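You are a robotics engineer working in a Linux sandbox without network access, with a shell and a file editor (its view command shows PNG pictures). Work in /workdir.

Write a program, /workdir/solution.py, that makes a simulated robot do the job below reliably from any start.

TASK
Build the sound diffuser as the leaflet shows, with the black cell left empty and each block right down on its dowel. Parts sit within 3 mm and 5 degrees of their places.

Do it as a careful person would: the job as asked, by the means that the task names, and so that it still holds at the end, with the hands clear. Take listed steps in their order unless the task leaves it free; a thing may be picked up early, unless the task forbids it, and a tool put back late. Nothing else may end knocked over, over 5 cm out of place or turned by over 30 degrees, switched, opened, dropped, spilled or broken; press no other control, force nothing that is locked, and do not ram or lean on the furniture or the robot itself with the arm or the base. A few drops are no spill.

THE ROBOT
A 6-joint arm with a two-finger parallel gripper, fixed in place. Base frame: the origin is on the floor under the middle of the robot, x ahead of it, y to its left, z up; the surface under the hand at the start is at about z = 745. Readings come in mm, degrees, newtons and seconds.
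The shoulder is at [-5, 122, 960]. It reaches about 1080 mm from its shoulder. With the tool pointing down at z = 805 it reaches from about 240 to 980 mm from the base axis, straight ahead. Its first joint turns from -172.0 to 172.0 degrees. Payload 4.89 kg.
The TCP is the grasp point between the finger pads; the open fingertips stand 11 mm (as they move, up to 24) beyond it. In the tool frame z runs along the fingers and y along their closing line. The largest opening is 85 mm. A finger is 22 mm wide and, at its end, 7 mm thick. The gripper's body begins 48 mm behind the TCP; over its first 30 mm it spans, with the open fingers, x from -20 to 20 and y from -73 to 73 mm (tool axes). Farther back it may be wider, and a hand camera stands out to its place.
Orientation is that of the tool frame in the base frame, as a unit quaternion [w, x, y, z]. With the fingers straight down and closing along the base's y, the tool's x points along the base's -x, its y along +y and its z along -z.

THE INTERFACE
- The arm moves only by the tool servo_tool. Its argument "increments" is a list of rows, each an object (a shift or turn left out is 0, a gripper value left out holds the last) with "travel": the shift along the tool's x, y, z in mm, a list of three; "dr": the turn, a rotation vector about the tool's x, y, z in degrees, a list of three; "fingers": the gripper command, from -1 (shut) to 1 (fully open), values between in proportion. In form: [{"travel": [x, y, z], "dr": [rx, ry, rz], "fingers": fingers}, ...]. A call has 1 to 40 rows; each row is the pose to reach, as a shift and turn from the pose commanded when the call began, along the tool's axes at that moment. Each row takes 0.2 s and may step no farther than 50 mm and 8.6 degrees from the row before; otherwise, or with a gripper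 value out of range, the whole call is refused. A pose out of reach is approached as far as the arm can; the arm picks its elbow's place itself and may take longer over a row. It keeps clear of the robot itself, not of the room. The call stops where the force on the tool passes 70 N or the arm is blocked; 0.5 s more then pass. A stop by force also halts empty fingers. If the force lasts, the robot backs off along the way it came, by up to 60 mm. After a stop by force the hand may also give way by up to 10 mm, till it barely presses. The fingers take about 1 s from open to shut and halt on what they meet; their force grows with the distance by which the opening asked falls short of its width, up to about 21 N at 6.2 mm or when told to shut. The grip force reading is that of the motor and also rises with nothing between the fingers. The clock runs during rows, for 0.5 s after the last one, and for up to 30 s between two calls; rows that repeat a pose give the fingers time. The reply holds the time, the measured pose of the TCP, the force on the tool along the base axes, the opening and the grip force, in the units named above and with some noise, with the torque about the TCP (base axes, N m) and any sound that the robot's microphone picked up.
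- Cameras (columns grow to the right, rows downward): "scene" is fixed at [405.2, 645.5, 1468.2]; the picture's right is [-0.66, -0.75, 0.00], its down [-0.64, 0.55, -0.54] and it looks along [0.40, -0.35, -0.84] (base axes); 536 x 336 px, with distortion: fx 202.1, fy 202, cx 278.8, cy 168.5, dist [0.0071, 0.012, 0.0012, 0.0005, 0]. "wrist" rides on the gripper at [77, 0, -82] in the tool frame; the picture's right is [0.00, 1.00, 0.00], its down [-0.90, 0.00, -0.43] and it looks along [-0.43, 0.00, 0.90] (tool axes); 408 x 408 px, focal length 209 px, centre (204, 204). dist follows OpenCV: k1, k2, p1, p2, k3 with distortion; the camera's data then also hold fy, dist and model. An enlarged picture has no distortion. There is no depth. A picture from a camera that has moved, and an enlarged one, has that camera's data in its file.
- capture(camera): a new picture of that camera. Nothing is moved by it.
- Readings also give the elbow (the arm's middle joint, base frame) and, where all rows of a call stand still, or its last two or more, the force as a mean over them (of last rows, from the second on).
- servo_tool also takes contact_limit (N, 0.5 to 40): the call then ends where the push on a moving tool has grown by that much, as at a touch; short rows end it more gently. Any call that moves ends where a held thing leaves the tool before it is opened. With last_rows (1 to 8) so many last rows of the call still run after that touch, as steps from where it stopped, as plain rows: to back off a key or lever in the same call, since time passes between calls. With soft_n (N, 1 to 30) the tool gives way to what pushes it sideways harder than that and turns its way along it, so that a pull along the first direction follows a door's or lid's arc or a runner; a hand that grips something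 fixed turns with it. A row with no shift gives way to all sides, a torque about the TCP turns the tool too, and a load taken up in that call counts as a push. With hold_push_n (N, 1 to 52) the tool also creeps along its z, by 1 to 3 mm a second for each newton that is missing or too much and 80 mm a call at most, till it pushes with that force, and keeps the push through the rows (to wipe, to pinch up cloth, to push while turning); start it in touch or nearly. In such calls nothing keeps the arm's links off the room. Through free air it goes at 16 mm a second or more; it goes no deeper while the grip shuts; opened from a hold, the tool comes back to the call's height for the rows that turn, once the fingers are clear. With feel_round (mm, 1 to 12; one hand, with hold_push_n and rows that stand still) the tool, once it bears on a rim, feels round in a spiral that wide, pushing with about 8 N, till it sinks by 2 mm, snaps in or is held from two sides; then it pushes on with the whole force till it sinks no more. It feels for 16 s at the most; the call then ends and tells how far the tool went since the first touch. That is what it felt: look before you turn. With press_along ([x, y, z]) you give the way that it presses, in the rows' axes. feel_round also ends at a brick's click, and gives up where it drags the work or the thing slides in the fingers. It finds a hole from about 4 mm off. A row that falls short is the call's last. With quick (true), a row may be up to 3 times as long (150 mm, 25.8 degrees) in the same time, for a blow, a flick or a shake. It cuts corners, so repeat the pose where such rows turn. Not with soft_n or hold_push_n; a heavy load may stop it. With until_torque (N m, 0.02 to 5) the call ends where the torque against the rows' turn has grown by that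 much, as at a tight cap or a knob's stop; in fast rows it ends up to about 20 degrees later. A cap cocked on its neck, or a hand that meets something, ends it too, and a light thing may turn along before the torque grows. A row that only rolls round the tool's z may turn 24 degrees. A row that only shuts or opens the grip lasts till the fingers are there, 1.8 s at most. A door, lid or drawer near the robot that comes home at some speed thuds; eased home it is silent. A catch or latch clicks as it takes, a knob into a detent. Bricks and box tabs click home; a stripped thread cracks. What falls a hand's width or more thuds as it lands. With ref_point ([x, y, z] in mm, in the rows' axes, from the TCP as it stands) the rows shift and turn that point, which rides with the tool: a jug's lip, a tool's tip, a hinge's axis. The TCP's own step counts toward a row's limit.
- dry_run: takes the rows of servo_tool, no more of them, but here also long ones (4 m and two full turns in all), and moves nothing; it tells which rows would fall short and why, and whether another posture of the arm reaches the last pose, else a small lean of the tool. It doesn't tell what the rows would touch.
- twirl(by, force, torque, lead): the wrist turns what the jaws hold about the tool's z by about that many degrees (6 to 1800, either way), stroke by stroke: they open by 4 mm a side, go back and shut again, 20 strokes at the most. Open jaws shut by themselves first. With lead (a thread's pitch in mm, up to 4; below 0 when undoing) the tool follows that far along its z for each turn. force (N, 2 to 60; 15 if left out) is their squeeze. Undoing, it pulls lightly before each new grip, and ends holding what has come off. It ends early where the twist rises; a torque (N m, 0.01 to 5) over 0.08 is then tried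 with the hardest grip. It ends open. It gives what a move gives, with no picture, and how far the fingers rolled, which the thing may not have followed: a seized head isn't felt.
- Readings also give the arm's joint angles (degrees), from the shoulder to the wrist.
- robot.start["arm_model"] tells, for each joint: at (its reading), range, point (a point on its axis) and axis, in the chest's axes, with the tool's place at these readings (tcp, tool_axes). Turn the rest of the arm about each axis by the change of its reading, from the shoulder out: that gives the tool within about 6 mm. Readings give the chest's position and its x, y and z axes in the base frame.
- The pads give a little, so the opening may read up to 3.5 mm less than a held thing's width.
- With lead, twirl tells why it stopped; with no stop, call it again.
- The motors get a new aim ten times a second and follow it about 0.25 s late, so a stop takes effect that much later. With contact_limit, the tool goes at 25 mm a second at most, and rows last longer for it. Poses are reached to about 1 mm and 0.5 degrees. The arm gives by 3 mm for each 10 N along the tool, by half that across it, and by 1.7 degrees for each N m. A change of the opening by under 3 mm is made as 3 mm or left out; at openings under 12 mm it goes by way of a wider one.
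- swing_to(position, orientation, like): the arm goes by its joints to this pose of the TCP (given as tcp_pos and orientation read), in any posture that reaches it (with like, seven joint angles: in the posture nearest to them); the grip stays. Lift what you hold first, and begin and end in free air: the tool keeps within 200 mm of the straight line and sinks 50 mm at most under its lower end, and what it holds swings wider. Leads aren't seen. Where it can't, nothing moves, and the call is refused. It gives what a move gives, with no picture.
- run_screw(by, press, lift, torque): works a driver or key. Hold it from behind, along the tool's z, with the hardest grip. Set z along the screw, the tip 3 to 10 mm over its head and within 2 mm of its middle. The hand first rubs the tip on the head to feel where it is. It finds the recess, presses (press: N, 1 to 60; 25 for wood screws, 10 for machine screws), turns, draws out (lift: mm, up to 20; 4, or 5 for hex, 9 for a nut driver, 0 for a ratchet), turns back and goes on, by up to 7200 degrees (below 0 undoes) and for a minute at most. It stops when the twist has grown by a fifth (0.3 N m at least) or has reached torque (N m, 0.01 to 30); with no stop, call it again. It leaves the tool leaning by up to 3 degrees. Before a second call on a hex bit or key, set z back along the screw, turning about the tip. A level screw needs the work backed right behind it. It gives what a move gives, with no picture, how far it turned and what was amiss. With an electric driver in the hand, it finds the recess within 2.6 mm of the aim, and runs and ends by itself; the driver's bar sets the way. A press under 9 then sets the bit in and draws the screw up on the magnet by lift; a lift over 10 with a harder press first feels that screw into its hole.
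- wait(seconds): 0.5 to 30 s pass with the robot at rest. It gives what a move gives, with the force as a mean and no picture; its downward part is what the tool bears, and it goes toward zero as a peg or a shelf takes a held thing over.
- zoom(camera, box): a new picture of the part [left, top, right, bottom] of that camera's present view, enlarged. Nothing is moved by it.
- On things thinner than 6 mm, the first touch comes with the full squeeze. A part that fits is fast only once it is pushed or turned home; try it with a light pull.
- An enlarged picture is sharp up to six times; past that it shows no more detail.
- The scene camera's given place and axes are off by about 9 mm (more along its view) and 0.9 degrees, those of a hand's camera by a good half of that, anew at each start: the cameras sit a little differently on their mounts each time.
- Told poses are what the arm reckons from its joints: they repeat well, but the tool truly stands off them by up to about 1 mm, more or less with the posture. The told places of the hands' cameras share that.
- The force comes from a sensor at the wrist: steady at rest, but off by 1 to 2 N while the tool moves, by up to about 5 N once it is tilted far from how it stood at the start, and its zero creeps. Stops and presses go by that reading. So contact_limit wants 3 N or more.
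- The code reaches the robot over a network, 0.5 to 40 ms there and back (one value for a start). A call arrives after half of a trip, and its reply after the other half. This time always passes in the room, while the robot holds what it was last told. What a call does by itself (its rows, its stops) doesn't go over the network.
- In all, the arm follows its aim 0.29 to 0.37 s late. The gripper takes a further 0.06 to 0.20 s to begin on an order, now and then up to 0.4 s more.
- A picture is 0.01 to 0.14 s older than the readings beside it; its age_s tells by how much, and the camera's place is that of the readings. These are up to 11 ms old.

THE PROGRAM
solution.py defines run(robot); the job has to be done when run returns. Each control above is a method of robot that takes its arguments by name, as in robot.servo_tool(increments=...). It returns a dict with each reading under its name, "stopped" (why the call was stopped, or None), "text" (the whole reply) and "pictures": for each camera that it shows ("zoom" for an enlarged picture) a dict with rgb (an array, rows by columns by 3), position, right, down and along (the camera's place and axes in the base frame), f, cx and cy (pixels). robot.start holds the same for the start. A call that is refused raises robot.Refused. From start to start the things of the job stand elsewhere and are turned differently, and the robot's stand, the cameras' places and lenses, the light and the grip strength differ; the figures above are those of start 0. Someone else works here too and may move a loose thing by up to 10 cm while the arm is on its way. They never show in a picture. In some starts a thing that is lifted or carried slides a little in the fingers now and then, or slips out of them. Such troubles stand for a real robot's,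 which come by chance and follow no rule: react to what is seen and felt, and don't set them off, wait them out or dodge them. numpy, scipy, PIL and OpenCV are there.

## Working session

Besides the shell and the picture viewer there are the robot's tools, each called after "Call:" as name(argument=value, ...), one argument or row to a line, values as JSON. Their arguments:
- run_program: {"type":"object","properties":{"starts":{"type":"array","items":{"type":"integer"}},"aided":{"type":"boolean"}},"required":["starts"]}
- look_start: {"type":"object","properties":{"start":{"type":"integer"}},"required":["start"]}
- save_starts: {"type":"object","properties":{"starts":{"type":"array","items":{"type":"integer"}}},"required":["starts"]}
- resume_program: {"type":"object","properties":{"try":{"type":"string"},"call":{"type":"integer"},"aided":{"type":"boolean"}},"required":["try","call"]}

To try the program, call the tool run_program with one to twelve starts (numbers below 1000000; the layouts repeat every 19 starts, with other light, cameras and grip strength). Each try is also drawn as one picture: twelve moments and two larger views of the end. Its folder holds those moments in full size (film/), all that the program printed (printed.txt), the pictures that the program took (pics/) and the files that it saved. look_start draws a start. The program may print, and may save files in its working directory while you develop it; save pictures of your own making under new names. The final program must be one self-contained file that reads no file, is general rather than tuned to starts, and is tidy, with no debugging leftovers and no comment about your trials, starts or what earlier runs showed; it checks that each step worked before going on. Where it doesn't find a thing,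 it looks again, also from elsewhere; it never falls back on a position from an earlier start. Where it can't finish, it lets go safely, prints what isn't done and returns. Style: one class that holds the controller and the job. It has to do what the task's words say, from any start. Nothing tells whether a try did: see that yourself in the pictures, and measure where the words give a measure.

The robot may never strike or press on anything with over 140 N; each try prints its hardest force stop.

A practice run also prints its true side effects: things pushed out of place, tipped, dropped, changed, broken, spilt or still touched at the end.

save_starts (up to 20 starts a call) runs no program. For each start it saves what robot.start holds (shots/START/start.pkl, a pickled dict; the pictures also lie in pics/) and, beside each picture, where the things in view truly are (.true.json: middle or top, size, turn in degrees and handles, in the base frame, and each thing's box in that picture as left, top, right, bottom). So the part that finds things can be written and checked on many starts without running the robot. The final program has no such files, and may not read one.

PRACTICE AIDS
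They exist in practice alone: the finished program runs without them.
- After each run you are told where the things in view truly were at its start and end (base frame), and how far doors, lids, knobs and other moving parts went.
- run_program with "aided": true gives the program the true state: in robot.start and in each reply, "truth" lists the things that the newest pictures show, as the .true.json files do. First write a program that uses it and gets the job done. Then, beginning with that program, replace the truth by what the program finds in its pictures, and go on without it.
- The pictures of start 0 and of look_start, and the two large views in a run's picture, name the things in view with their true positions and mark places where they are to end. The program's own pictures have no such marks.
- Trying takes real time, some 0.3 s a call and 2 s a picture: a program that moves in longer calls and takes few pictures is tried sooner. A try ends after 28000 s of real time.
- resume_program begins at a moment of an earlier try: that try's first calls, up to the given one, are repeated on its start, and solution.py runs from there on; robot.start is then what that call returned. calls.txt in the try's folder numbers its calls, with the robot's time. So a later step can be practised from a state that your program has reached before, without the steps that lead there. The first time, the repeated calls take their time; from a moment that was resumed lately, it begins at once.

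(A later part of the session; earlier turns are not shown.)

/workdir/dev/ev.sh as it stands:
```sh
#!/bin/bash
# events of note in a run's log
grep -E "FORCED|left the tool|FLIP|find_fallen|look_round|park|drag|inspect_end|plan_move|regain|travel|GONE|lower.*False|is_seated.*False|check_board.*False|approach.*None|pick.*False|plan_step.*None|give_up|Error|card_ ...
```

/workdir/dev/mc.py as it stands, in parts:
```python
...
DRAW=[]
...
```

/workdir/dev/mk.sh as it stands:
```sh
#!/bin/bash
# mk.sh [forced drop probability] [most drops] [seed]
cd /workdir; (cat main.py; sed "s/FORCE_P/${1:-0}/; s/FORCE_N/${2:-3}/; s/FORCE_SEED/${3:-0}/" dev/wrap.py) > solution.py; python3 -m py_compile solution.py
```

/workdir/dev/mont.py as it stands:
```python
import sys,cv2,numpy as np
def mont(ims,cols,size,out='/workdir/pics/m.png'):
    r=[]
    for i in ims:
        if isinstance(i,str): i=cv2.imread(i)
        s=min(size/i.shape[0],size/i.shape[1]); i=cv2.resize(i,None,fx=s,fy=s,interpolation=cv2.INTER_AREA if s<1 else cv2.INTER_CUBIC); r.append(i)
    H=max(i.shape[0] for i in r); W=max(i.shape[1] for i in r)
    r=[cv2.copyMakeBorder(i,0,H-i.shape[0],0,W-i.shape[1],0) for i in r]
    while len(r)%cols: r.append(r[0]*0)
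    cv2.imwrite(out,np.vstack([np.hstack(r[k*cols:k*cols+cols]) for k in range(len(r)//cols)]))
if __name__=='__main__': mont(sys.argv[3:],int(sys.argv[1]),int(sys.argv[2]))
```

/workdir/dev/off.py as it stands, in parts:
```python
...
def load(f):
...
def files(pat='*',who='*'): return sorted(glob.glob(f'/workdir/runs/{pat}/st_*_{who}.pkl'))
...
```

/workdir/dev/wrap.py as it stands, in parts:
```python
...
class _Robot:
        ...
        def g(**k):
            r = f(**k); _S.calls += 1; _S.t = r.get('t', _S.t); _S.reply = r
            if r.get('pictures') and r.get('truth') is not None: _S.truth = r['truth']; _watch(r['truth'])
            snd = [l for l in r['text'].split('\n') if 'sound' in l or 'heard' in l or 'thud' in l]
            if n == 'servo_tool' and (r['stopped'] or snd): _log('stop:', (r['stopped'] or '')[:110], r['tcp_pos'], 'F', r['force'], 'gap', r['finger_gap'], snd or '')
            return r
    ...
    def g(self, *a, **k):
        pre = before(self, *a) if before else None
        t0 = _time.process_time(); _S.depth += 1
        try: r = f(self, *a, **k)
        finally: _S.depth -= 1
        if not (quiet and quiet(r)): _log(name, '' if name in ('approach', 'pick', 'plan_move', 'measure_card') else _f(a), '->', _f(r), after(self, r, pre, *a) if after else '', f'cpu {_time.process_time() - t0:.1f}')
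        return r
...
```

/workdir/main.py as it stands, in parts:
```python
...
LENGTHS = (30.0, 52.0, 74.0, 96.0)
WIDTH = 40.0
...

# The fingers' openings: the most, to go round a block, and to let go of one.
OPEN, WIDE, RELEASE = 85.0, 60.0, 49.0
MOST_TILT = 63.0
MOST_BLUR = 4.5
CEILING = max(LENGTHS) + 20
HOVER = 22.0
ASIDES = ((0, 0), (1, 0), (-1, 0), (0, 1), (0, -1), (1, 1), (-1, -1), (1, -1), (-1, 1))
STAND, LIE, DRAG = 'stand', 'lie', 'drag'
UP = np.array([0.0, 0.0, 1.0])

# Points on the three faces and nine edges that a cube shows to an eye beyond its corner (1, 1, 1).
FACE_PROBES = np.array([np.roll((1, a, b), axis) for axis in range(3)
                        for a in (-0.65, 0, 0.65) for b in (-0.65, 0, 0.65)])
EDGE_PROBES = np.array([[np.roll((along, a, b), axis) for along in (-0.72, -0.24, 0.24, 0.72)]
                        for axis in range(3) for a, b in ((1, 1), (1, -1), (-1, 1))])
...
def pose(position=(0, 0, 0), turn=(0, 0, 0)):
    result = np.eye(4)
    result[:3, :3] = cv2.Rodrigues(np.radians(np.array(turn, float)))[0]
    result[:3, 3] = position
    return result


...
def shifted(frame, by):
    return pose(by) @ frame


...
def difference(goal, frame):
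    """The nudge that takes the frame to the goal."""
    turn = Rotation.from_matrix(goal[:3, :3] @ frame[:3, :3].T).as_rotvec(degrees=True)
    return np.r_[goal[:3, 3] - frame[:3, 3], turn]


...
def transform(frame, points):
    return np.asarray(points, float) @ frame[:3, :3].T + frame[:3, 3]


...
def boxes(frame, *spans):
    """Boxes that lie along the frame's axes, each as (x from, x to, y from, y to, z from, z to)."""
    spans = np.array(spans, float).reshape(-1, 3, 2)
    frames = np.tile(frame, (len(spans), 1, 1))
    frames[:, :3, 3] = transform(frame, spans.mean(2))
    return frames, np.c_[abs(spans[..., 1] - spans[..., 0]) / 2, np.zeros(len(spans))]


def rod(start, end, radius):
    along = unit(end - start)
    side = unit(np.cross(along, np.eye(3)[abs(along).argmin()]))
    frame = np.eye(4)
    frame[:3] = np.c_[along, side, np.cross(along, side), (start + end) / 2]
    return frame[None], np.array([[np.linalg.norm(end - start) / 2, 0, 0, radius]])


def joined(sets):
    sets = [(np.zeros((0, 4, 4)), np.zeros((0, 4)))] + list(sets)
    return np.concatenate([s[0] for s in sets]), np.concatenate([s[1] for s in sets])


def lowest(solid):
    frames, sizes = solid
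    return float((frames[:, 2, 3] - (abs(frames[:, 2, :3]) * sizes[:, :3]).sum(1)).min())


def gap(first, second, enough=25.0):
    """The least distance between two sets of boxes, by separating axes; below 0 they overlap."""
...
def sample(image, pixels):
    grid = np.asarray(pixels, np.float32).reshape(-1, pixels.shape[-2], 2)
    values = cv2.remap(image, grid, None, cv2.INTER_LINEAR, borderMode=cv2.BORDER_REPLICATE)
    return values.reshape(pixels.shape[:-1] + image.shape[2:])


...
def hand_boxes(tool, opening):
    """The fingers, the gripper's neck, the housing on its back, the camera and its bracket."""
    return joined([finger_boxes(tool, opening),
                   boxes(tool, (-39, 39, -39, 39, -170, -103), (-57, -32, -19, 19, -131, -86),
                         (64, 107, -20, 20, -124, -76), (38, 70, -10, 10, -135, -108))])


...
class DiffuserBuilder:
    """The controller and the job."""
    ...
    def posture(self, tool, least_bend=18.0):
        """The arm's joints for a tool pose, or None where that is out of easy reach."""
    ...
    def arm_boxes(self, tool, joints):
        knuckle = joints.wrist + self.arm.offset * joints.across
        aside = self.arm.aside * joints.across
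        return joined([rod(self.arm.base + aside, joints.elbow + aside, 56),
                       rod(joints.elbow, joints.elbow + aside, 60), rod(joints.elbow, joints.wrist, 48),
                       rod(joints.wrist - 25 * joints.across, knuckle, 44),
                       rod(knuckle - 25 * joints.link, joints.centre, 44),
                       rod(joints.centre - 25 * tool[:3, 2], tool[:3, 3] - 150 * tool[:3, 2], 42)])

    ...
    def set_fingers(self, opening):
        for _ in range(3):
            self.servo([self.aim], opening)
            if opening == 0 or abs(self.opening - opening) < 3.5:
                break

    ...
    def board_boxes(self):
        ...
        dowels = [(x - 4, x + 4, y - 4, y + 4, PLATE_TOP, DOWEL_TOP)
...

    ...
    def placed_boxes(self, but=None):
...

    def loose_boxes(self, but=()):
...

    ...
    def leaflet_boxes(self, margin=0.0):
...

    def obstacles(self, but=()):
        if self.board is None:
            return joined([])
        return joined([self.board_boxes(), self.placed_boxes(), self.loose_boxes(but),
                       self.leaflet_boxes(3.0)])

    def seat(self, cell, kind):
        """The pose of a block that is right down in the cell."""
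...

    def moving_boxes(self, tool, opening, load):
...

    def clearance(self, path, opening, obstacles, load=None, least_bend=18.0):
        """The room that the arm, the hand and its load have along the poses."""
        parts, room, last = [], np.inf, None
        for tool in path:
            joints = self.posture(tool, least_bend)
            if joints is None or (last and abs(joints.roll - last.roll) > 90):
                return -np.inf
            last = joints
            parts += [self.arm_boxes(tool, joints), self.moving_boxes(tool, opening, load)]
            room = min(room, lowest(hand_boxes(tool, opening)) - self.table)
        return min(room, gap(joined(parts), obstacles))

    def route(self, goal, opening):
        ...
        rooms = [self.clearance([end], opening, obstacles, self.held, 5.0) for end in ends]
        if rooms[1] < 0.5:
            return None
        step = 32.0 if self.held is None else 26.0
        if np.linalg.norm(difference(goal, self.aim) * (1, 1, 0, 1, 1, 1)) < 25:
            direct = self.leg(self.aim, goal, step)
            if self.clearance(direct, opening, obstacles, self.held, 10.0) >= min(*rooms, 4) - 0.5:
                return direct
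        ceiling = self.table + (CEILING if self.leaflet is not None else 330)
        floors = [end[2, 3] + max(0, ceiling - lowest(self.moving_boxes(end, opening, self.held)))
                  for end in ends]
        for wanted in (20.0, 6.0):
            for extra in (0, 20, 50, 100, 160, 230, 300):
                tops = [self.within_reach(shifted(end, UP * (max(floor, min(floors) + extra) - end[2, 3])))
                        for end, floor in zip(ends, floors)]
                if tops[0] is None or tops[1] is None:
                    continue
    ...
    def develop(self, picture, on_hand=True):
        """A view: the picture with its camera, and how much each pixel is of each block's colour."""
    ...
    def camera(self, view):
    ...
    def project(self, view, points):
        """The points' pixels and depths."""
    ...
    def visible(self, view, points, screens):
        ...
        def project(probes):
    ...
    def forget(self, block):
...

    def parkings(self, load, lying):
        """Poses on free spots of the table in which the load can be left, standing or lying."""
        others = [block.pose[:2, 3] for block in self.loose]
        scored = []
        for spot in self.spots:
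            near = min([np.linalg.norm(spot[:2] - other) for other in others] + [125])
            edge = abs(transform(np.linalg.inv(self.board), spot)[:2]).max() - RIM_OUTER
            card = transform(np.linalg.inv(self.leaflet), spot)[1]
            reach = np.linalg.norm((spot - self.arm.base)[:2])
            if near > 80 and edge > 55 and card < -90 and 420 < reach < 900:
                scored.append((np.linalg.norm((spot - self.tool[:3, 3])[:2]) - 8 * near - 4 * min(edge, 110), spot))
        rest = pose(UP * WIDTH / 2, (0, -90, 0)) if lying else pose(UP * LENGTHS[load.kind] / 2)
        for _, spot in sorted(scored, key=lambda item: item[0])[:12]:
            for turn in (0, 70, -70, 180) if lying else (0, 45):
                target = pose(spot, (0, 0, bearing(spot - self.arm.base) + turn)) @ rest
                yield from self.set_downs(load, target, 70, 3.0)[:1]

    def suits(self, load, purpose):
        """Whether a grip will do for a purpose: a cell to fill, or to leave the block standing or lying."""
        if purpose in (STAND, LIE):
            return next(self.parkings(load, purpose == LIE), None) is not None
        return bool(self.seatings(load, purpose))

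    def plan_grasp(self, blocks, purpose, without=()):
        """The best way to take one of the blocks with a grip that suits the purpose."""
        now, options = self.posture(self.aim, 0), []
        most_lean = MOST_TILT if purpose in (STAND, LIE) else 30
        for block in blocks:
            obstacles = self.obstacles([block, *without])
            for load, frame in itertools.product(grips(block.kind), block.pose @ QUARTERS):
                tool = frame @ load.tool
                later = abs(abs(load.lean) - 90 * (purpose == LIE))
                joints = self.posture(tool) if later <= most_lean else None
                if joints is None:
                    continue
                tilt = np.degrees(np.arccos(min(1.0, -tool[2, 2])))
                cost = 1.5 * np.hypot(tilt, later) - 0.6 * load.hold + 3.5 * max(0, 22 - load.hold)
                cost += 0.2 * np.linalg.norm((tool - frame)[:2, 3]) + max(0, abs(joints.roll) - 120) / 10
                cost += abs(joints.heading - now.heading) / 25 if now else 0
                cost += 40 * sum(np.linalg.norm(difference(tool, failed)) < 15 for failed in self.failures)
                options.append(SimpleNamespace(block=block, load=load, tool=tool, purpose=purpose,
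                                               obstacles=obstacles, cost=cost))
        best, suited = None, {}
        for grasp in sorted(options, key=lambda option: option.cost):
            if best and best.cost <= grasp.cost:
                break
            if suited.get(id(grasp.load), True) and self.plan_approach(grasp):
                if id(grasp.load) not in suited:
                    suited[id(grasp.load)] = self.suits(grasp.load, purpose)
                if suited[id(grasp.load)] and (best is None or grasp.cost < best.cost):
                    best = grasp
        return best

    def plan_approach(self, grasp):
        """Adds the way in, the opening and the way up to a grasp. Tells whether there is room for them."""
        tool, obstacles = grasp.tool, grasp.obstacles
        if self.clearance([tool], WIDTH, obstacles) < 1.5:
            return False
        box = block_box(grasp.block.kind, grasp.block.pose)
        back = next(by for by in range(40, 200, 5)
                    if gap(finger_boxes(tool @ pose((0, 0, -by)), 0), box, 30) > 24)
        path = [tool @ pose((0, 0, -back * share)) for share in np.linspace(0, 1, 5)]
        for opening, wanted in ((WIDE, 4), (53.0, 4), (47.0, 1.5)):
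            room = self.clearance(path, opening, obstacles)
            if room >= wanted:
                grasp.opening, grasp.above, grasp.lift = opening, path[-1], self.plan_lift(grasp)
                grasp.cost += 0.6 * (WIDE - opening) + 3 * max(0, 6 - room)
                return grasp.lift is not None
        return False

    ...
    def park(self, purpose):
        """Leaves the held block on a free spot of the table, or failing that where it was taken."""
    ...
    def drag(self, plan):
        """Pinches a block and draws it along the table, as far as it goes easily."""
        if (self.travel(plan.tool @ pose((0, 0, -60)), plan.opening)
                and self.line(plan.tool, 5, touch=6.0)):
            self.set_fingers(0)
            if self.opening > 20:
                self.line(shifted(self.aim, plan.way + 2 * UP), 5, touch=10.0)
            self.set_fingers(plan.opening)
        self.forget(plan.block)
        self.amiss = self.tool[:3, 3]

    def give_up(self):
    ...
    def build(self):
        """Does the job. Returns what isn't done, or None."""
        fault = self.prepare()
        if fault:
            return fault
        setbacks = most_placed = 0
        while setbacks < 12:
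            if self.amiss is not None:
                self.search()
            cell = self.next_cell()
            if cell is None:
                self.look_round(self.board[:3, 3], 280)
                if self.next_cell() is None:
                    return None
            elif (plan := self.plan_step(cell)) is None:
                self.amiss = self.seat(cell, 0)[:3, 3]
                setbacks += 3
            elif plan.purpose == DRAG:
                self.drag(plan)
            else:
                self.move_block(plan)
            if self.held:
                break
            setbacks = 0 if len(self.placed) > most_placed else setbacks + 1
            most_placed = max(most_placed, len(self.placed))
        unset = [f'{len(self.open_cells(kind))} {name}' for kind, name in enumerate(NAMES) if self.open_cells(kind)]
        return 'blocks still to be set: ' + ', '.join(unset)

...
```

```bash
cd /workdir; grep "was blocked" runs/009_start5/log.txt | cut -c1-220; grep "was blocked" runs/017_start118/log.txt | sed -E 's/.*blocked//; s/; the comm.*measured//' | cut -c1-100 | sort | uniq | head -12; cat > solution.py <<'E'
import numpy as np
def run(robot):
    s = robot.start
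    print({k: s[k] for k in ('tcp_pos', 'orientation', 'joint angles', 'elbow', 'stopped') if k in s})
    r = robot.capture(camera='scene')
    p = r['pictures']['scene']
    print(p['rgb'].shape)
    x = np.array([330., 200, 800]) - p['position']
    u, v = p['f'] * (x @ p['right']) / (x @ p['along']) + p['cx'], p['f'] * (x @ p['down']) / (x @ p['along']) + p['cy']
    robot.zoom(camera='scene', box=[u - 110, v - 90, u + 110, v + 70])
E
```

```text
[124  244.0]   stop: stopped in row 13: the arm was blocked (upper arm on something outside); the commanded pose is now the measure [1000.0, 86.0, 816.7] F [-0.2, -0.9, 0.2] gap 59.6 
[128  250.9]   stop: stopped in row 12: the arm was blocked (upper arm on something outside); the commanded pose is now the measure [995.6, 85.7, 820.1] F [-0.1, -0.3, -0.8] gap 59.6 
[132  257.9]   stop: stopped in row 13: the arm was blocked (upper arm on something outside); the commanded pose is now the measure [994.4, 86.2, 818.5] F [0.4, -0.1, -0.4] gap 59.6 
[136  265.1]   stop: stopped in row 13: the arm was blocked (upper arm on something outside); the commanded pose is now the measure [994.8, 86.3, 821.3] F [-0.2, 0.1, -0.7] gap 59.6 
[140  271.3]   stop: stopped in row 12: the arm was blocked (upper arm on something outside); the commanded pose is now the measure [999.3, 86.2, 818.6] F [-0.3, -0.5, -0.1] gap 59.6 
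[144  278.1]   stop: stopped in row 12: the arm was blocked (upper arm on something outside); the commanded pose is now the measure [993.6, 85.8, 831.7] F [-0.5, 0.1, -1.1] gap 59.6 
[148  284.8]   stop: stopped in row 13: the arm was blocked (upper arm on something outside); the commanded pose is now the measure [1001.5, 86.5, 822.5] F [-0.8, -0.6, 0.0] gap 59.6 
[152  291.8]   stop: stopped in row 12: the arm was blocked (upper arm on something outside); the commanded pose is now the measure [994.3, 85.6, 822.8] F [-0.9, -0.2, -0.9] gap 59.6 
 (forearm on something outside)  [491.3, 420.9, 789.8] F [2.4, -2.4, -2.6] gap 60.0 
 (forearm on something outside)  [491.7, 421.6, 788.8] F [2.4, -2.2, -2.7] gap 60.0 
 (forearm on something outside)  [491.8, 422.2, 789.0] F [2.5, -2.0, -2.7] gap 60.0 
 (forearm on something outside)  [491.9, 421.5, 789.3] F [1.9, -1.6, -2.9] gap 60.0 
 (forearm on something outside)  [492.0, 421.9, 788.6] F [2.3, -1.4, -2.8] gap 60.0 
 (forearm on something outside)  [492.0, 422.6, 789.3] F [2.6, -2.4, -2.3] gap 60.0 
 (forearm on something outside)  [492.2, 422.4, 788.6] F [1.6, -2.4, -3.1] gap 60.0 
 (forearm on something outside)  [492.4, 422.8, 787.9] F [2.3, -1.9, -3.7] gap 60.0 
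 (forearm on something outside)  [492.7, 423.3, 788.1] F [2.3, -1.7, -2.8] gap 60.0 
 (forearm on something outside)  [492.8, 423.3, 787.3] F [3.2, -2.4, -2.8] gap 60.0 
 (forearm on something outside)  [493.6, 424.1, 787.6] F [1.8, -1.8, -2.7] gap 60.0 
 (forearm on something outside)  [493.7, 423.1, 787.8] F [2.8, -2.1, -2.2] gap 60.0 
```

Call:
resume_program(
  try="017_start118",
  call=231,
  aided=true,
)

```text
start 118: the program ran to its end; ended at 482 s after 2 calls; force stops 0; side effects: none; picture: runs/018_start118/film.png
truly, at the start (base frame, mm): diffuser board middle [659.0, 224.0, 759.0], turned -84.0 degrees; short diffuser block middle [583.0, 371.0, 760.0], turned -104.0 degrees; short diffuser block middle [509.0, 121.0, 760.0], turned -121.0 degrees; medium diffuser block middle [655.0, 382.0, 771.0], turned -88.0 degrees; short diffuser block middle [589.0, 70.0, 760.0], turned -90.0 degrees; long diffuser block middle [727.0, 384.0, 782.0], turned -87.0 degrees; short diffuser block middle [753.0, 50.0, 760.0], turned -89.0 degrees; long diffuser block middle [491.0, 378.0, 782.0], turned -100.0 degrees; medium diffuser block middle [469.0, 40.0, 771.0], turned 148.0 degrees; medium diffuser block middle [662.0, 449.0, 771.0], turned -105.0 degrees; longest diffuser block middle [602.0, -1.0, 793.0], turned 19.0 degrees; medium diffuser block middle [755.0, 470.0, 771.0], turned -86.0 degrees; longest diffuser block middle [829.0, 10.0, 793.0], turned -61.0 degrees; long diffuser block middle [552.0, 503.0, 782.0], turned -122.0 degrees; long diffuser block middle [676.0, -99.0, 782.0], turned -142.0 degrees; longest diffuser block middle [701.0, 529.0, 793.0], turned -7.0 degrees
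truly, at the end (base frame, mm): diffuser board middle [659.0, 224.0, 759.0], turned -84.0 degrees; short diffuser block middle [636.0, 242.0, 775.0], turned -84.0 degrees; short diffuser block middle [722.0, 211.0, 775.0], turned -174.0 degrees; medium diffuser block middle [686.0, 165.0, 786.0], turned -174.0 degrees; short diffuser block middle [713.0, 291.0, 775.0], turned -84.0 degrees; long diffuser block middle [790.0, 337.0, 765.0], turned -178.0 degrees; short diffuser block middle [596.0, 237.0, 775.0], turned -84.0 degrees; long diffuser block middle [645.0, 160.0, 797.0], turned 96.0 degrees; medium diffuser block middle [727.0, 170.0, 786.0], turned -84.0 degrees; medium diffuser block middle [682.0, 206.0, 786.0], turned -174.0 degrees; longest diffuser block middle [602.0, -1.0, 793.0], turned 19.0 degrees; medium diffuser block middle [600.0, 196.0, 786.0], turned -83.0 degrees; longest diffuser block middle [829.0, 10.0, 793.0], turned -61.0 degrees; long diffuser block middle [517.0, 451.0, 765.0], turned 49.0 degrees; long diffuser block middle [604.0, 155.0, 797.0], turned -84.0 degrees; longest diffuser block middle [701.0, 529.0, 793.0], turned -7.0 degrees
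{'tcp_pos': [493.1, 423.1, 787.4], 'orientation': [-0.206, 0.787, 0.362, 0.454], 'joint angles': [22.1, 52.8, 0.0, 130.0, 239.7, 66.9, 165.4], 'elbow': [371.2, 133.9, 1217.1], 'stopped': 'stopped in row 14: the arm was blocked (forearm on something outside); the commanded pose is now the measured one'}
(336, 536, 3)
```

```bash
cd /workdir; ls runs/018_start118/pics; python3 - <<'E'
import cv2,glob
f=sorted(glob.glob('runs/018_start118/pics/*zoom.png'))[-1]
im=cv2.imread(f); print(im.shape); cv2.imwrite('pics/m.png',cv2.resize(im,None,fx=1.5,fy=1.5,interpolation=cv2.INTER_CUBIC))
E
cd dev; python3 - <<'E'
from off import *
b,pic,truth,d=load('/workdir/runs/009_start5/'+sorted(f for f in __import__('os').listdir('/workdir/runs/009_start5') if f.startswith('st_12'))[0])
print(b.tool.round(2))
for pos in ([1000,86,816.7],[993.6,85.8,831.7]):
    t=b.tool.copy(); t[:3,3]=pos; j=b.posture(t,0); fr,sz=b.arm_boxes(t,j)
    print(j.wrist,j.elbow,'low',fr[:,2,3]-(abs(fr[:,2,:3])*sz[:,:3]).sum(1)-sz[:,3]-745, [gap((fr[i:i+1],sz[i:i+1]),b.leaflet_boxes(),200) for i in range(6)])
E
```

```text
274_scene.json
274_scene.png
275_zoom.json
275_zoom.png
(332, 536, 3)Traceback (most recent call last):
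  File "<stdin>", line 2, in <module>
IndexError: list index out of range
```

View /workdir/pics/m.png

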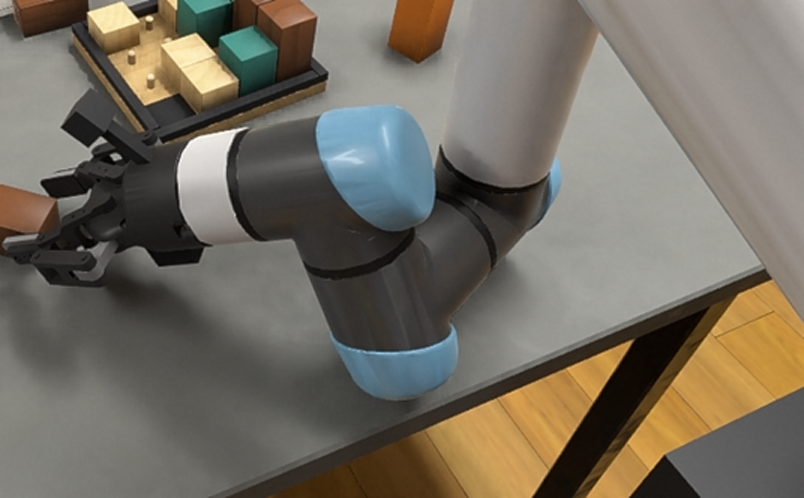

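```bash
cd /workdir; python3 - <<'E'
s=open('main.py').read()
def rep(a,b,n=1):
    global s
    assert s.count(a)==n,(a,s.count(a)); s=s.replace(a,b)
rep("(abs(frames[:, 2, :3]) * sizes[:, :3]).sum(1)).min())","(abs(frames[:, 2, :3]) * sizes[:, :3]).sum(1) - sizes[:, 3]).min())")
rep('''                       rod(joints.wrist - 25 * joints.across, knuckle, 44),
                       rod(knuckle - 25 * joints.link, joints.centre, 44),
                       rod(joints.centre - 25 * tool[:3, 2], tool[:3, 3] - 150 * tool[:3, 2], 42)])''',
'''                       rod(joints.wrist - 42 * joints.across, knuckle, 44),
                       rod(knuckle - 42 * joints.link, joints.centre, 44),
                       rod(joints.centre - 35 * tool[:3, 2], tool[:3, 3] - 150 * tool[:3, 2], 42)])''')
rep('''            last = joints
            parts += [self.arm_boxes(tool, joints), self.moving_boxes(tool, opening, load)]
            room = min(room, lowest(hand_boxes(tool, opening)) - self.table)
''','''            last, arm = joints, self.arm_boxes(tool, joints)
            parts += [arm, self.moving_boxes(tool, opening, load)]
            room = min(room, lowest(hand_boxes(tool, opening)) - self.table, lowest(arm) - self.table - 12)
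''')
rep('''                if joints is None:
                    continue
                tilt =''','''                if joints is None or self.has_failed(tool):
                    continue
                tilt =''')
rep('''                cost += 40 * sum(np.linalg.norm(difference(tool, failed)) < 15 for failed in self.failures)
''','')
rep('''    def plan_grasp(self, blocks''','''    def has_failed(self, tool):
        return any(np.linalg.norm((tool - failed)[:3, 3]) < 15 and np.linalg.norm(difference(tool, failed)) < 15
                   for failed in self.failures)

    def plan_grasp(self, blocks''')
rep('''            if self.clearance([tool], WIDTH, obstacles) < 1.5:
                continue
            path = [tool @ pose((0, 0, -back))''','''            if self.has_failed(tool) or self.clearance([tool], WIDTH, obstacles) < 1.5:
                continue
            path = [tool @ pose((0, 0, -back))''')
rep('''            self.set_fingers(plan.opening)
        self.forget(plan.block)
''','''            self.set_fingers(plan.opening)
        self.failures.append(plan.tool)
        self.forget(plan.block)
''')
rep('''                self.amiss = self.seat(cell, 0)[:3, 3]
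                setbacks += 3
''','''                self.amiss, self.failures = self.seat(cell, 0)[:3, 3], []
                setbacks += 3
''')
open('main.py','w').write(s)
E
cd dev; sed -n 1,200p mc.py
```

```text
"""mc.py n: can a fallen block be brought home? plans only, from logged states"""
from off import *
from multiprocessing import Pool
import time
FS=[f for f in files('01[1-9]*','insert')]
DRAW=[]
def top(b,text):
    im=np.full((600,600,3),200,np.uint8); c=b.board[:2,3]
    P=lambda p:np.int32((np.array(p)[...,:2]-c)*(.6,-.6)+300)
    def box(fr,h,col):
        q=P(transform(fr,np.array(list(itertools.product((-1,1),repeat=3)))*h[:3])); cv2.fillConvexPoly(im,cv2.convexHull(q),col)
    for s in b.spots: cv2.circle(im,tuple(P(s).tolist()),2,(0,150,0),-1)
    for fr,h in zip(*b.leaflet_boxes()): box(fr,h,(255,255,255))
    for fr,h in zip(*b.board_boxes()): box(fr,h,(90,90,90))
    C=((180,255,255),(200,200,0),(40,40,160),(0,150,255))
    for cell,k in b.placed.items(): box(b.seat(cell,k),half_size(k),C[k])
    for k in b.loose:
        box(k.pose,half_size(k.kind),C[k.kind])
        if k.pose[2,2]<.9: cv2.circle(im,tuple(P(transform(k.pose,(0,0,-LENGTHS[k.kind]/2))).tolist()),4,(0,0,0),-1)
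    for r in(20,420,860): cv2.circle(im,tuple(P(b.arm.base).tolist()),int(r*.6),(0,0,255),1)
    cv2.putText(im,text,(5,20),0,.6,(0,0,0)); return im
def one(seed):
    rng=np.random.default_rng(seed); f=FS[rng.integers(len(FS))]
    b,pic,truth,d=load(f); load_=b.held; b.held=None; kind=load_.kind
    if any(abs(k.pose[2,2]-1)>.01 for k in b.loose): return None
    o=load_.origin[:3,3]; share=0 if rng.random()<.6 else rng.random()
    for _ in range(200):
        a=rng.uniform(0,2*np.pi); p=o+(b.board[:3,3]-o)*share+rng.uniform(10,140)*np.array([np.cos(a),np.sin(a),0])
        mode=rng.choice(3,p=[.2,.7,.1])
        fr=pose((p[0],p[1],b.table+(20 if mode==1 else LENGTHS[kind]/2)),(0,0,rng.uniform(0,360)))@pose(turn=(0,90*mode,0))
        if gap(block_box(kind,fr),b.obstacles())>0: break
    else: return None
    # only this block is left of its kind
    for t in b.placed: pass
    others=[k for k in b.loose if k.kind==kind]
    for k in others:
        c=b.next_cell()
        if len(b.open_cells(kind))>1: b.placed[c]=kind
        b.forget(k)
    blk=SimpleNamespace(kind=kind,pose=fr,view=None,doubt=1); b.loose.append(blk); cell=b.next_cell(); steps=[]; t=time.time()
    def park_only(target,rise): 
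        goal=shifted(target,UP*rise)@np.linalg.inv(b.held.grip)
        if b.route(goal,WIDTH) is None: steps.append('noroute'); return False
        b.aim=b.tool=goal; return True
    b.hold_over=park_only; b.lower=lambda *a:True; b.let_go=lambda:setattr(b,'held',None)
    ok=False
    for i in range(7):
        if DRAW: DRAW.append(top(b,f'{seed} step {i}'))
        g=b.plan_step(cell)
        if g is None: steps.append('NONE'); break
        if g.purpose==DRAG:
            steps.append('drag%s/tilt %.0f/open %d/z %d'%(g.way[:2].round(),np.degrees(np.arccos(-g.tool[2,2])),g.opening,g.tool[2,3]-b.table))
            if b.route(g.tool@pose((0,0,-60)),g.opening) is None: steps.append('noway'); break
            g.block.pose=shifted(g.block.pose,g.way); b.aim=b.tool=b.within_reach(shifted(g.tool,g.way+UP*120)); continue
        if b.route(g.above,g.opening) is None: steps.append('noway'); b.failures.append(g.tool); continue
        steps.append(f'{"own" if g.block.kind==kind else "k%d"%g.block.kind}:{g.purpose if g.purpose!=cell else "cell"}/{g.load.lean}/{g.load.hold:.0f}')
        b.forget(g.block); b.held=SimpleNamespace(kind=g.block.kind,grip=g.load.grip,origin=g.tool@g.load.grip); b.aim=b.tool=g.lift[1]
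        if g.purpose==cell:
            ok=park_only(b.seatings(b.held,cell,.6)[0],b.entry_height(cell)+HOVER)
            if ok: break
        b.park(g.purpose)
        if b.held: steps.append('STUCK'); break
    card=transform(np.linalg.inv(b.leaflet),fr[:3,3]); 
    return ok,seed,f.split('/')[-2],kind,('stand','lie','upside')[mode],'r %.0f'%np.linalg.norm((fr[:3,3]-b.arm.base)[:2]),'axis %.0f'%((bearing(fr[:3,2])-bearing(fr[:3,3]-b.arm.base)+180)%360-180),'card',card[:2].round(),'%.0fs'%(time.time()-t),steps
if __name__=='__main__' and sys.argv[1]=='draw':
    from mont import mont
    ims=[]
    for a in sys.argv[2:]:
        DRAW[:]=[0]; print(*one(int(a))); ims+=(DRAW[1:3]+DRAW[1:2])[:2]
    mont(ims,4,450)
elif __name__=='__main__':
    R=[r for r in Pool(2).map(one,range(int(sys.argv[1])) if len(sys.argv)==2 else [int(a) for a in sys.argv[1:]],1) if r]
    print(len(R),'ok',sum(r[0] for r in R),'steps',Counter(len(r[-1]) for r in R if r[0]))
    for r in R:
        if not r[0] or len(r[-1])>3 or len(sys.argv)>2: print(*r)
```

```bash
cd /workdir/dev; cat > res.py <<'E'
"""res.py pickle [fixup code]: appends to solution.py a start from that logged state"""
import sys,pickle,base64
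st=pickle.load(open(sys.argv[1],'rb'))['state']
open('/workdir/solution.py','a').write(f'''
def _init(self, robot):
    import base64
    vars(self).update(_pickle.loads(base64.b64decode({base64.b64encode(pickle.dumps(st))!r})))
    self.robot = robot
    for k in self.loose: k.seen_from = None
    {sys.argv[2] if len(sys.argv)>2 else "pass"}
DiffuserBuilder.__init__ = _init
DiffuserBuilder.prepare = lambda self: None
''')
E
./mk.sh; python3 res.py ../runs/017_start118/st_226_is_seated.pkl "self.placed[(1,0)] = 2"; OMP_NUM_THREADS=1 timeout 560 python3 mc.py 200 | cut -c1-220
```

```text
193 ok 191 steps Counter({2: 79, 1: 56, 3: 47, 4: 9})
True 26 017_start114 1 lie r 938 axis 29 card [-265. -108.] 1s ['k2:stand/20/30', 'own:lie/100/30', 'own:stand/50/30', 'own:cell/0/32']
True 30 011_start5 0 lie r 651 axis -154 card [  31. -131.] 4s ['k3:stand/0/32', 'own:lie/-90/28', 'own:stand/-60/23', 'own:cell/0/17']
False 39 017_start117 3 lie r 1042 axis -115 card [-569.  -36.] 0s ['NONE']
True 65 012_start16 2 upside r 861 axis -163 card [-456. -241.] 1s ['own:lie/-130/30', 'own:lie/-90/28', 'own:stand/-50/30', 'own:cell/0/32']
False 91 017_start110 2 upside r 806 axis 27 card [-123. -270.] 2s ['own:lie/-140/24', 'own:lie/-140/24', 'own:lie/-140/24', 'own:lie/-140/24', 'own:lie/-140/24', 'own:lie/-140/24', 'own:lie/-140/24']
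True 95 014_start102 1 lie r 823 axis 18 card [-357. -183.] 2s ['k2:stand/0/32', 'own:lie/100/22', 'own:stand/40/28', 'own:cell/0/19']
True 101 013_start8 0 lie r 608 axis -28 card [ 172. -212.] 10s ['k2:stand/0/32', 'own:lie/100/26', 'own:stand/-60/23', 'own:cell/0/17']
True 153 015_start106 2 lie r 961 axis -73 card [-618. -265.] 1s ['drag[-34. -49.]/tilt 15/open 85/z 38', 'own:lie/90/28', 'own:stand/50/30', 'own:cell/0/32']
True 159 017_start114 3 upside r 973 axis 91 card [-447. -230.] 1s ['own:lie/-140/30', 'own:lie/-90/28', 'own:stand/-50/30', 'own:cell/0/19']
True 185 013_start7 1 lie r 881 axis 26 card [-396. -138.] 2s ['k3:stand/20/30', 'own:lie/90/26', 'own:stand/40/28', 'own:cell/0/19']
True 190 013_start7 3 lie r 1017 axis -76 card [-413.   16.] 1s ['drag[-109.  -12.]/tilt 40/open 85/z 49', 'own:lie/110/26', 'own:stand/60/31', 'own:cell/0/19']
```

Call:
resume_program(
  try="017_start118",
  call=226,
  aided=true,
)

```text
start 118: the program ran to its end; ended at 723 s after 124 calls; force stops 0; side effects: none; picture: runs/019_start118/film.png
truly, at the start (base frame, mm): diffuser board middle [659.0, 224.0, 759.0], turned -84.0 degrees; short diffuser block middle [583.0, 371.0, 760.0], turned -104.0 degrees; short diffuser block middle [509.0, 121.0, 760.0], turned -121.0 degrees; medium diffuser block middle [655.0, 382.0, 771.0], turned -88.0 degrees; short diffuser block middle [589.0, 70.0, 760.0], turned -90.0 degrees; long diffuser block middle [727.0, 384.0, 782.0], turned -87.0 degrees; short diffuser block middle [753.0, 50.0, 760.0], turned -89.0 degrees; long diffuser block middle [491.0, 378.0, 782.0], turned -100.0 degrees; medium diffuser block middle [469.0, 40.0, 771.0], turned 148.0 degrees; medium diffuser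 block middle [662.0, 449.0, 771.0], turned -105.0 degrees; longest diffuser block middle [602.0, -1.0, 793.0], turned 19.0 degrees; medium diffuser block middle [755.0, 470.0, 771.0], turned -86.0 degrees; longest diffuser block middle [829.0, 10.0, 793.0], turned -61.0 degrees; long diffuser block middle [552.0, 503.0, 782.0], turned -122.0 degrees; long diffuser block middle [676.0, -99.0, 782.0], turned -142.0 degrees; longest diffuser block middle [701.0, 529.0, 793.0], turned -7.0 degrees
truly, at the end (base frame, mm): diffuser board middle [659.0, 224.0, 759.0], turned -84.0 degrees; short diffuser block middle [636.0, 242.0, 775.0], turned -84.0 degrees; short diffuser block middle [722.0, 211.0, 775.0], turned -174.0 degrees; medium diffuser block middle [686.0, 165.0, 786.0], turned -174.0 degrees; short diffuser block middle [713.0, 292.0, 775.0], turned -84.0 degrees; long diffuser block middle [718.0, 251.0, 797.0], turned 7.0 degrees; short diffuser block middle [596.0, 238.0, 775.0], turned -84.0 degrees; long diffuser block middle [645.0, 161.0, 797.0], turned 96.0 degrees; medium diffuser block middle [727.0, 170.0, 786.0], turned -84.0 degrees; medium diffuser block middle [682.0, 206.0, 786.0], turned -174.0 degrees; longest diffuser block middle [641.0, 202.0, 808.0], turned 6.0 degrees; medium diffuser block middle [600.0, 196.0, 786.0], turned -83.0 degrees; longest diffuser block middle [677.0, 246.0, 808.0], turned 7.0 degrees; long diffuser block middle [631.0, 283.0, 797.0], turned -174.0 degrees; long diffuser block middle [605.0, 155.0, 797.0], turned -84.0 degrees; longest diffuser block middle [672.0, 287.0, 808.0], turned -84.0 degrees
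The diffuser is built.
```

```bash
cd /workdir/dev; ./ev.sh ../runs/019_start118 190 | cut -c1-190; python3 chk.py ../runs/019_start118; OMP_NUM_THREADS=1 python3 mc.py draw 91 39 | cut -c1-200
```

```text
[ 0 0.0] plan_move -> grasp[k2 for stand at (515.9,451.5,766.2 yaw -89.1 tilt 89.7) tool (497.4,430.3,775.9 yaw -130.8 tilt 140.3) lean -50 hold 30 open 60.0 cost 85] 
[ 12 493.4] park (stand) -> None 
[ 26 520.9] plan_move -> grasp[k2 for lie at (790.3,337.5,766.3 yaw 1.4 tilt 89.7) tool (790.5,312.6,794.9 yaw -88.6 tilt 179.0) lean -90 hold 14 open 47.0 cost 45] 
[ 36 543.1] TRUTH new long diffuser block [638. 424. 792.] yaw 127.0 tilt 90
[ 39 549.3] park (lie) -> None cpu 1.6
[ 39 549.3] plan_move -> grasp[k2 for stand at (638.6,424.2,766.3 yaw 36.2 tilt 90.0) tool (615.8,407.5,775.9 yaw -143.8 tilt 140.0) lean -50 hold 30 open 60.0 cost 84] 
[ 41 551.6] TRUTH new long diffuser block [638. 423. 765.] yaw 127.0 tilt 90
[ 51 576.9] park (stand) -> None 
[124 723.4] look_round ([658.94 224.07 746.29],280) -> None missing [] placed 15 cpu 4.1
019_start118 right cells 15 of 15 worst xy 1.6 z 0.0 yaw 1 quarter 2
True 91 017_start110 3 upside r 771 axis 122 card [ -67. -247.] 4s ['own:lie/-140/24', 'own:stand/50/16', 'own:cell/0/32']
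True 39 017_start118 1 lie r 832 axis 67 card [-266.  -38.] 7s ['own:lie/90/28', 'own:stand/40/28', 'own:cell/0/19']
```

View /workdir/pics/m.png

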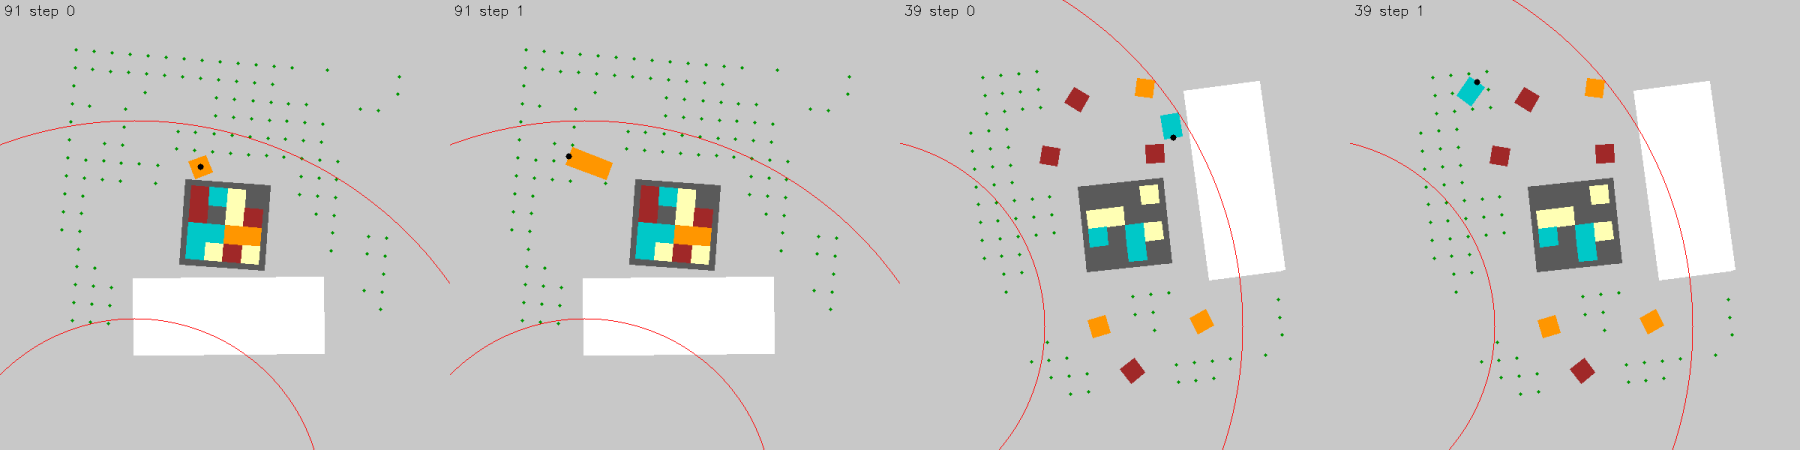

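```bash
cd /workdir/dev; sed -i "s/files('01\[1-9\]\*','insert')/files('01[1-7]*','insert')/" mc.py; python3 - <<'E'
s=open('mc.py').read()
s=s.replace("        b.park(g.purpose)\n","        b.park(g.purpose)\n        if DRAW and b.loose: print('parked',b.loose[-1].pose[:3,3],b.loose[-1].pose[:3,2],'lying options',len(list(b.parkings(g.load,True))))\n")
open('mc.py','w').write(s)
E
OMP_NUM_THREADS=1 python3 mc.py draw 91 | cut -c1-200
```

```text
parked [263.75 779.96 781.97] [ 0.  0. -1.] lying options 2
parked [263.75 779.96 781.97] [-0.  0. -1.] lying options 2
parked [263.75 779.96 781.97] [ 0.  0. -1.] lying options 2
parked [263.75 779.96 781.97] [ 0.  0. -1.] lying options 2
parked [263.75 779.96 781.97] [ 0.  0. -1.] lying options 2
parked [263.75 779.96 781.97] [ 0.  0. -1.] lying options 2
parked [263.75 779.96 781.97] [ 0.  0. -1.] lying options 2
False 91 017_start110 2 upside r 806 axis 27 card [-123. -270.] 3s ['own:lie/-140/24', 'own:lie/-140/24', 'own:lie/-140/24', 'own:lie/-140/24', 'own:lie/-140/24', 'own:lie/-140/24', 'own:lie/-140/24']
```

```bash
cd /workdir; python3 - <<'E'
s=open('main.py').read()
def rep(a,b,n=1):
    global s
    assert s.count(a)==n,(a,s.count(a)); s=s.replace(a,b)
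rep("def parkings(self, load, lying):","def parkings(self, load, lying, most_spots=None):")
rep("key=lambda item: item[0])[:12]:\n            for turn in (0, 70","key=lambda item: item[0])[:most_spots]:\n            for turn in (0, 70")
rep("next(self.parkings(load, purpose == LIE), None)","next(self.parkings(load, purpose == LIE, 16), None)")
open('main.py','w').write(s)
E
cd dev; OMP_NUM_THREADS=1 timeout 575 python3 mc.py 91 $(seq 200 420) | grep -v "^True" | cut -c1-220
```

```text
212 ok 210 steps Counter({2: 80, 3: 69, 1: 56, 4: 5})
False 225 017_start114 1 lie r 1001 axis -67 card [-291.  -48.] 0s ['NONE']
False 329 014_start109 3 lie r 1136 axis -146 card [-630.   -4.] 0s ['NONE']
```

```bash
cd /workdir/dev; cat > top.py <<'E'
from off import *
from mont import mont
ims=[]
for run in sys.argv[1:]:
    b,pic,truth,d=load(files(run,'insert')[0]); L=b.leaflet; board=b.board
    best=np.full((300,440),-1e9); im=np.zeros((300,440,3),np.uint8)
    X,Y=np.meshgrid(np.arange(440)*4-1250.,450-np.arange(300)*4.); P=transform(L,np.stack([X,Y,0*X],2))
    for f in files(run,'survey')+files(run,'find_leaflet')+files(run,'find_board')[2:]:
        c,pic,_,_=load(f); c.mount_error=b.mount_error; v=c.develop(pic)
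        px,dep=c.project(v,P); ok=c.visible(v,P.reshape(-1,3),joined([])).reshape(X.shape)
        s=np.where(ok,-np.linalg.norm(P-c.camera(v)[:3,3],axis=2),-1e9); col=sample(v.rgb,px)
        im[s>best]=col[s>best][:,::-1]; best=np.maximum(best,s)
    im=cv2.resize(im,None,fx=1.4,fy=1.4)
    Q=lambda p:tuple(np.int32((transform(np.linalg.inv(L),p)[:2]*(1,-1)+(1250,450))/4*1.4).tolist())
    for r in (400,500,600,700): cv2.circle(im,Q(board[:3,3]),int(r/4*1.4),(0,255,0),1)
    cv2.circle(im,Q(b.arm.base),20,(0,0,255),2); ims.append(im)
cv2.imwrite('/workdir/pics/m.png',np.vstack([np.hstack(ims[i:i+2]) for i in (0,2)]))
E
OMP_NUM_THREADS=1 python3 top.py 014_start109 017_start118 017_start110 014_start101
```

```text
(no output)
```

View /workdir/pics/m.png

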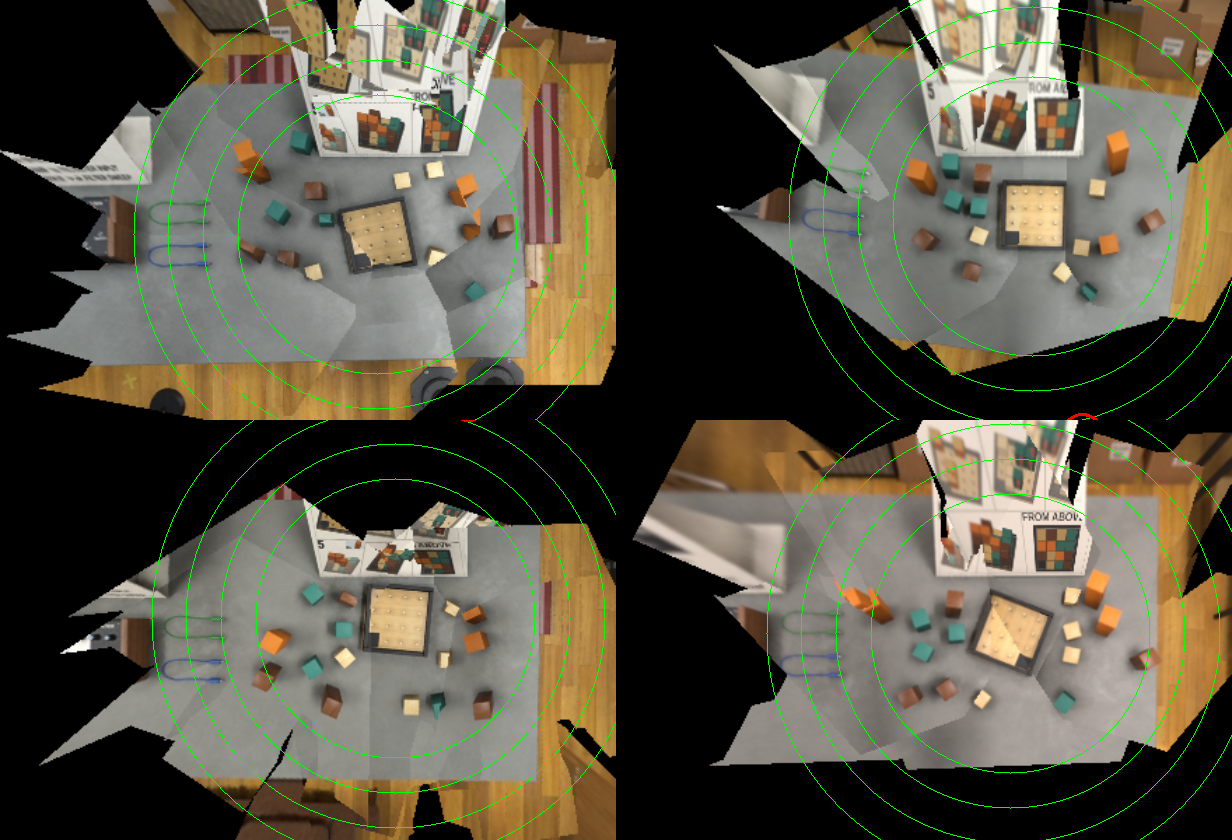

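```bash
cd /workdir; python3 - <<'E'
s=open('main.py').read()
def rep(a,b,n=1):
    global s
    assert s.count(a)==n,(a,s.count(a)); s=s.replace(a,b)
rep('''    def obstacles(self, but=()):
        if self.board is None:
            return joined([])
        return joined([self.board_boxes(), self.placed_boxes(), self.loose_boxes(but),
                       self.leaflet_boxes(3.0)])
''','''    def unseen_boxes(self):
        """The space beyond the surveyed table to either side, unless the robot stands there."""
        if self.leaflet is None:
            return joined([])
        frame = shifted(self.leaflet, (self.board - self.leaflet)[:3, 3])
        robot = transform(np.linalg.inv(frame), self.arm.base)[0]
        return joined(boxes(frame, (side * SURVEYED, side * 2 * SURVEYED, -300, 400, 0, TALLEST))
                      for side in (-1, 1) if side * robot < SURVEYED - 200)

    def obstacles(self, but=()):
        if self.board is None:
            return joined([])
        return joined([self.board_boxes(), self.placed_boxes(), self.loose_boxes(but),
                       self.leaflet_boxes(3.0), self.unseen_boxes()])
''')
rep("(CEILING if self.leaflet is not None else 330)","(CEILING if self.leaflet is not None else TALLEST)")
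rep('''# The fingers' openings: the most, to go round a block, and to let go of one.
OPEN, WIDE, RELEASE = 85.0, 60.0, 49.0
MOST_TILT = 63.0
MOST_BLUR = 4.5
CEILING = max(LENGTHS) + 20
HOVER = 22.0
ASIDES = ((0, 0), (1, 0), (-1, 0), (0, 1), (0, -1), (1, 1), (-1, -1), (1, -1), (-1, 1))
STAND, LIE, DRAG = 'stand', 'lie', 'drag'
UP = np.array([0.0, 0.0, 1.0])
''','''# The fingers' openings: the most, to go round a block, and to let go of one.
OPEN, WIDE, RELEASE = 85.0, 60.0, 49.0

# How far to either side of the board the table is surveyed, and how tall an unseen thing may be.
SURVEYED, TALLEST = 620.0, 330.0

CEILING = max(LENGTHS) + 20  # the height that clears every block
HOVER = 22.0  # how far over its way in a block is looked at
MOST_TILT = 63.0  # of the hand
MOST_BLUR = 4.5  # the most that a pixel may span on a block that is measured
ASIDES = ((0, 0), (1, 0), (-1, 0), (0, 1), (0, -1), (1, 1), (-1, -1), (1, -1), (-1, 1))
STAND, LIE, DRAG = 'stand', 'lie', 'drag'
UP = np.array([0.0, 0.0, 1.0])
''')
open('main.py','w').write(s)
E
cd dev; OMP_NUM_THREADS=1 python3 - <<'E'
from off import *
import os
for run in sorted(glob.glob('/workdir/runs/01[457]_*')):
    fs=[f for f in sorted(glob.glob(run+'/st_*')) if not any(w in f for w in ('find_board','find_leaflet'))]
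    low=[]
    for f in fs:
        s=pickle.load(open(f,'rb'))['state']; b=object.__new__(M.DiffuserBuilder); vars(b).update(s); j=b.posture(b.tool,0)
        if j is None or b.leaflet is None: continue
        low.append((round(gap(joined([b.arm_boxes(b.tool,j),hand_boxes(b.tool,60)]),b.unseen_boxes(),300)),os.path.basename(f)[3:-4]))
    print(run[-3:],transform(np.linalg.inv(shifted(b.leaflet,(b.board-b.leaflet)[:3,3])),b.arm.base)[:2].round(),len(b.unseen_boxes()[0]),sorted(low)[:2])
E
```

```text
100 [ 75. 704.] 2 [(187, '185_approach'), (222, '171_approach')]
101 [  23. -672.] 2 [(141, '183_approach'), (145, '185_approach')]
102 [ 259. -717.] 2 [(174, '225_approach'), (176, '169_approach')]
103 [ 267. -527.] 2 [(119, '247_approach'), (130, '249_approach')]
104 [ 391. -507.] 2 [(106, '192_approach'), (113, '190_approach')]
105 [ 315. -603.] 2 [(102, '185_approach'), (108, '183_approach')]
106 [ 363. -550.] 2 [(208, '027_survey'), (231, '059_approach')]
107 [   3. -738.] 2 [(166, '222_approach'), (184, '224_approach')]
108 [ 316. -593.] 2 [(97, '115_approach'), (101, '113_approach')]
109 [ 330. -602.] 2 [(72, '190_approach'), (86, '192_approach')]
106 [ 363. -550.] 2 [(124, '115_approach'), (131, '113_approach')]
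110 [208. 626.] 2 [(195, '231_approach'), (206, '233_approach')]
111 [ 92. 677.] 2 [(133, '171_approach'), (136, '238_check_grip')]
112 [ 241. -668.] 2 [(80, '208_approach'), (91, '206_approach')]
113 [ 294. -575.] 2 [(145, '089_approach'), (147, '091_approach')]
114 [ 356. -734.] 2 [(58, '158_approach'), (69, '156_approach')]
115 [ 234. -525.] 2 [(156, '233_approach'), (169, '231_approach')]
116 [ 253. -700.] 2 [(62, '254_approach'), (120, '252_approach')]
117 [ 285. -672.] 2 [(86, '214_approach'), (97, '212_approach')]
118 [ 144. -624.] 2 [(149, '201_approach'), (154, '199_approach')]
```

```bash
cd /workdir; python3 - <<'E'
s=open('main.py').read()
def rep(a,b,n=1):
    global s
    assert s.count(a)==n,(a,s.count(a)); s=s.replace(a,b)
rep('''                scored.append((np.linalg.norm((spot - self.tool[:3, 3])[:2]) - 8 * near - 4 * min(edge, 110), spot))
''','''                afar = max(0, np.linalg.norm(spot - self.board[:3, 3]) - 280)
                way = np.linalg.norm((spot - self.tool[:3, 3])[:2])
                scored.append((way + 4 * afar - 8 * near - 4 * min(edge, 110), spot))
''')
open('main.py','w').write(s)
E
cp main.py dev/main_v3.py; cd dev; OMP_NUM_THREADS=1 timeout 560 python3 mc.py 91 $(seq 200 400) | grep -v "^True" | cut -c1-220; ./mk.sh 0.12 3 5
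```

```text
193 ok 191 steps Counter({2: 75, 3: 62, 1: 48, 4: 6})
False 225 017_start114 1 lie r 1001 axis -67 card [-291.  -48.] 0s ['NONE']
False 329 014_start109 3 lie r 1136 axis -146 card [-630.   -4.] 0s ['NONE']
```

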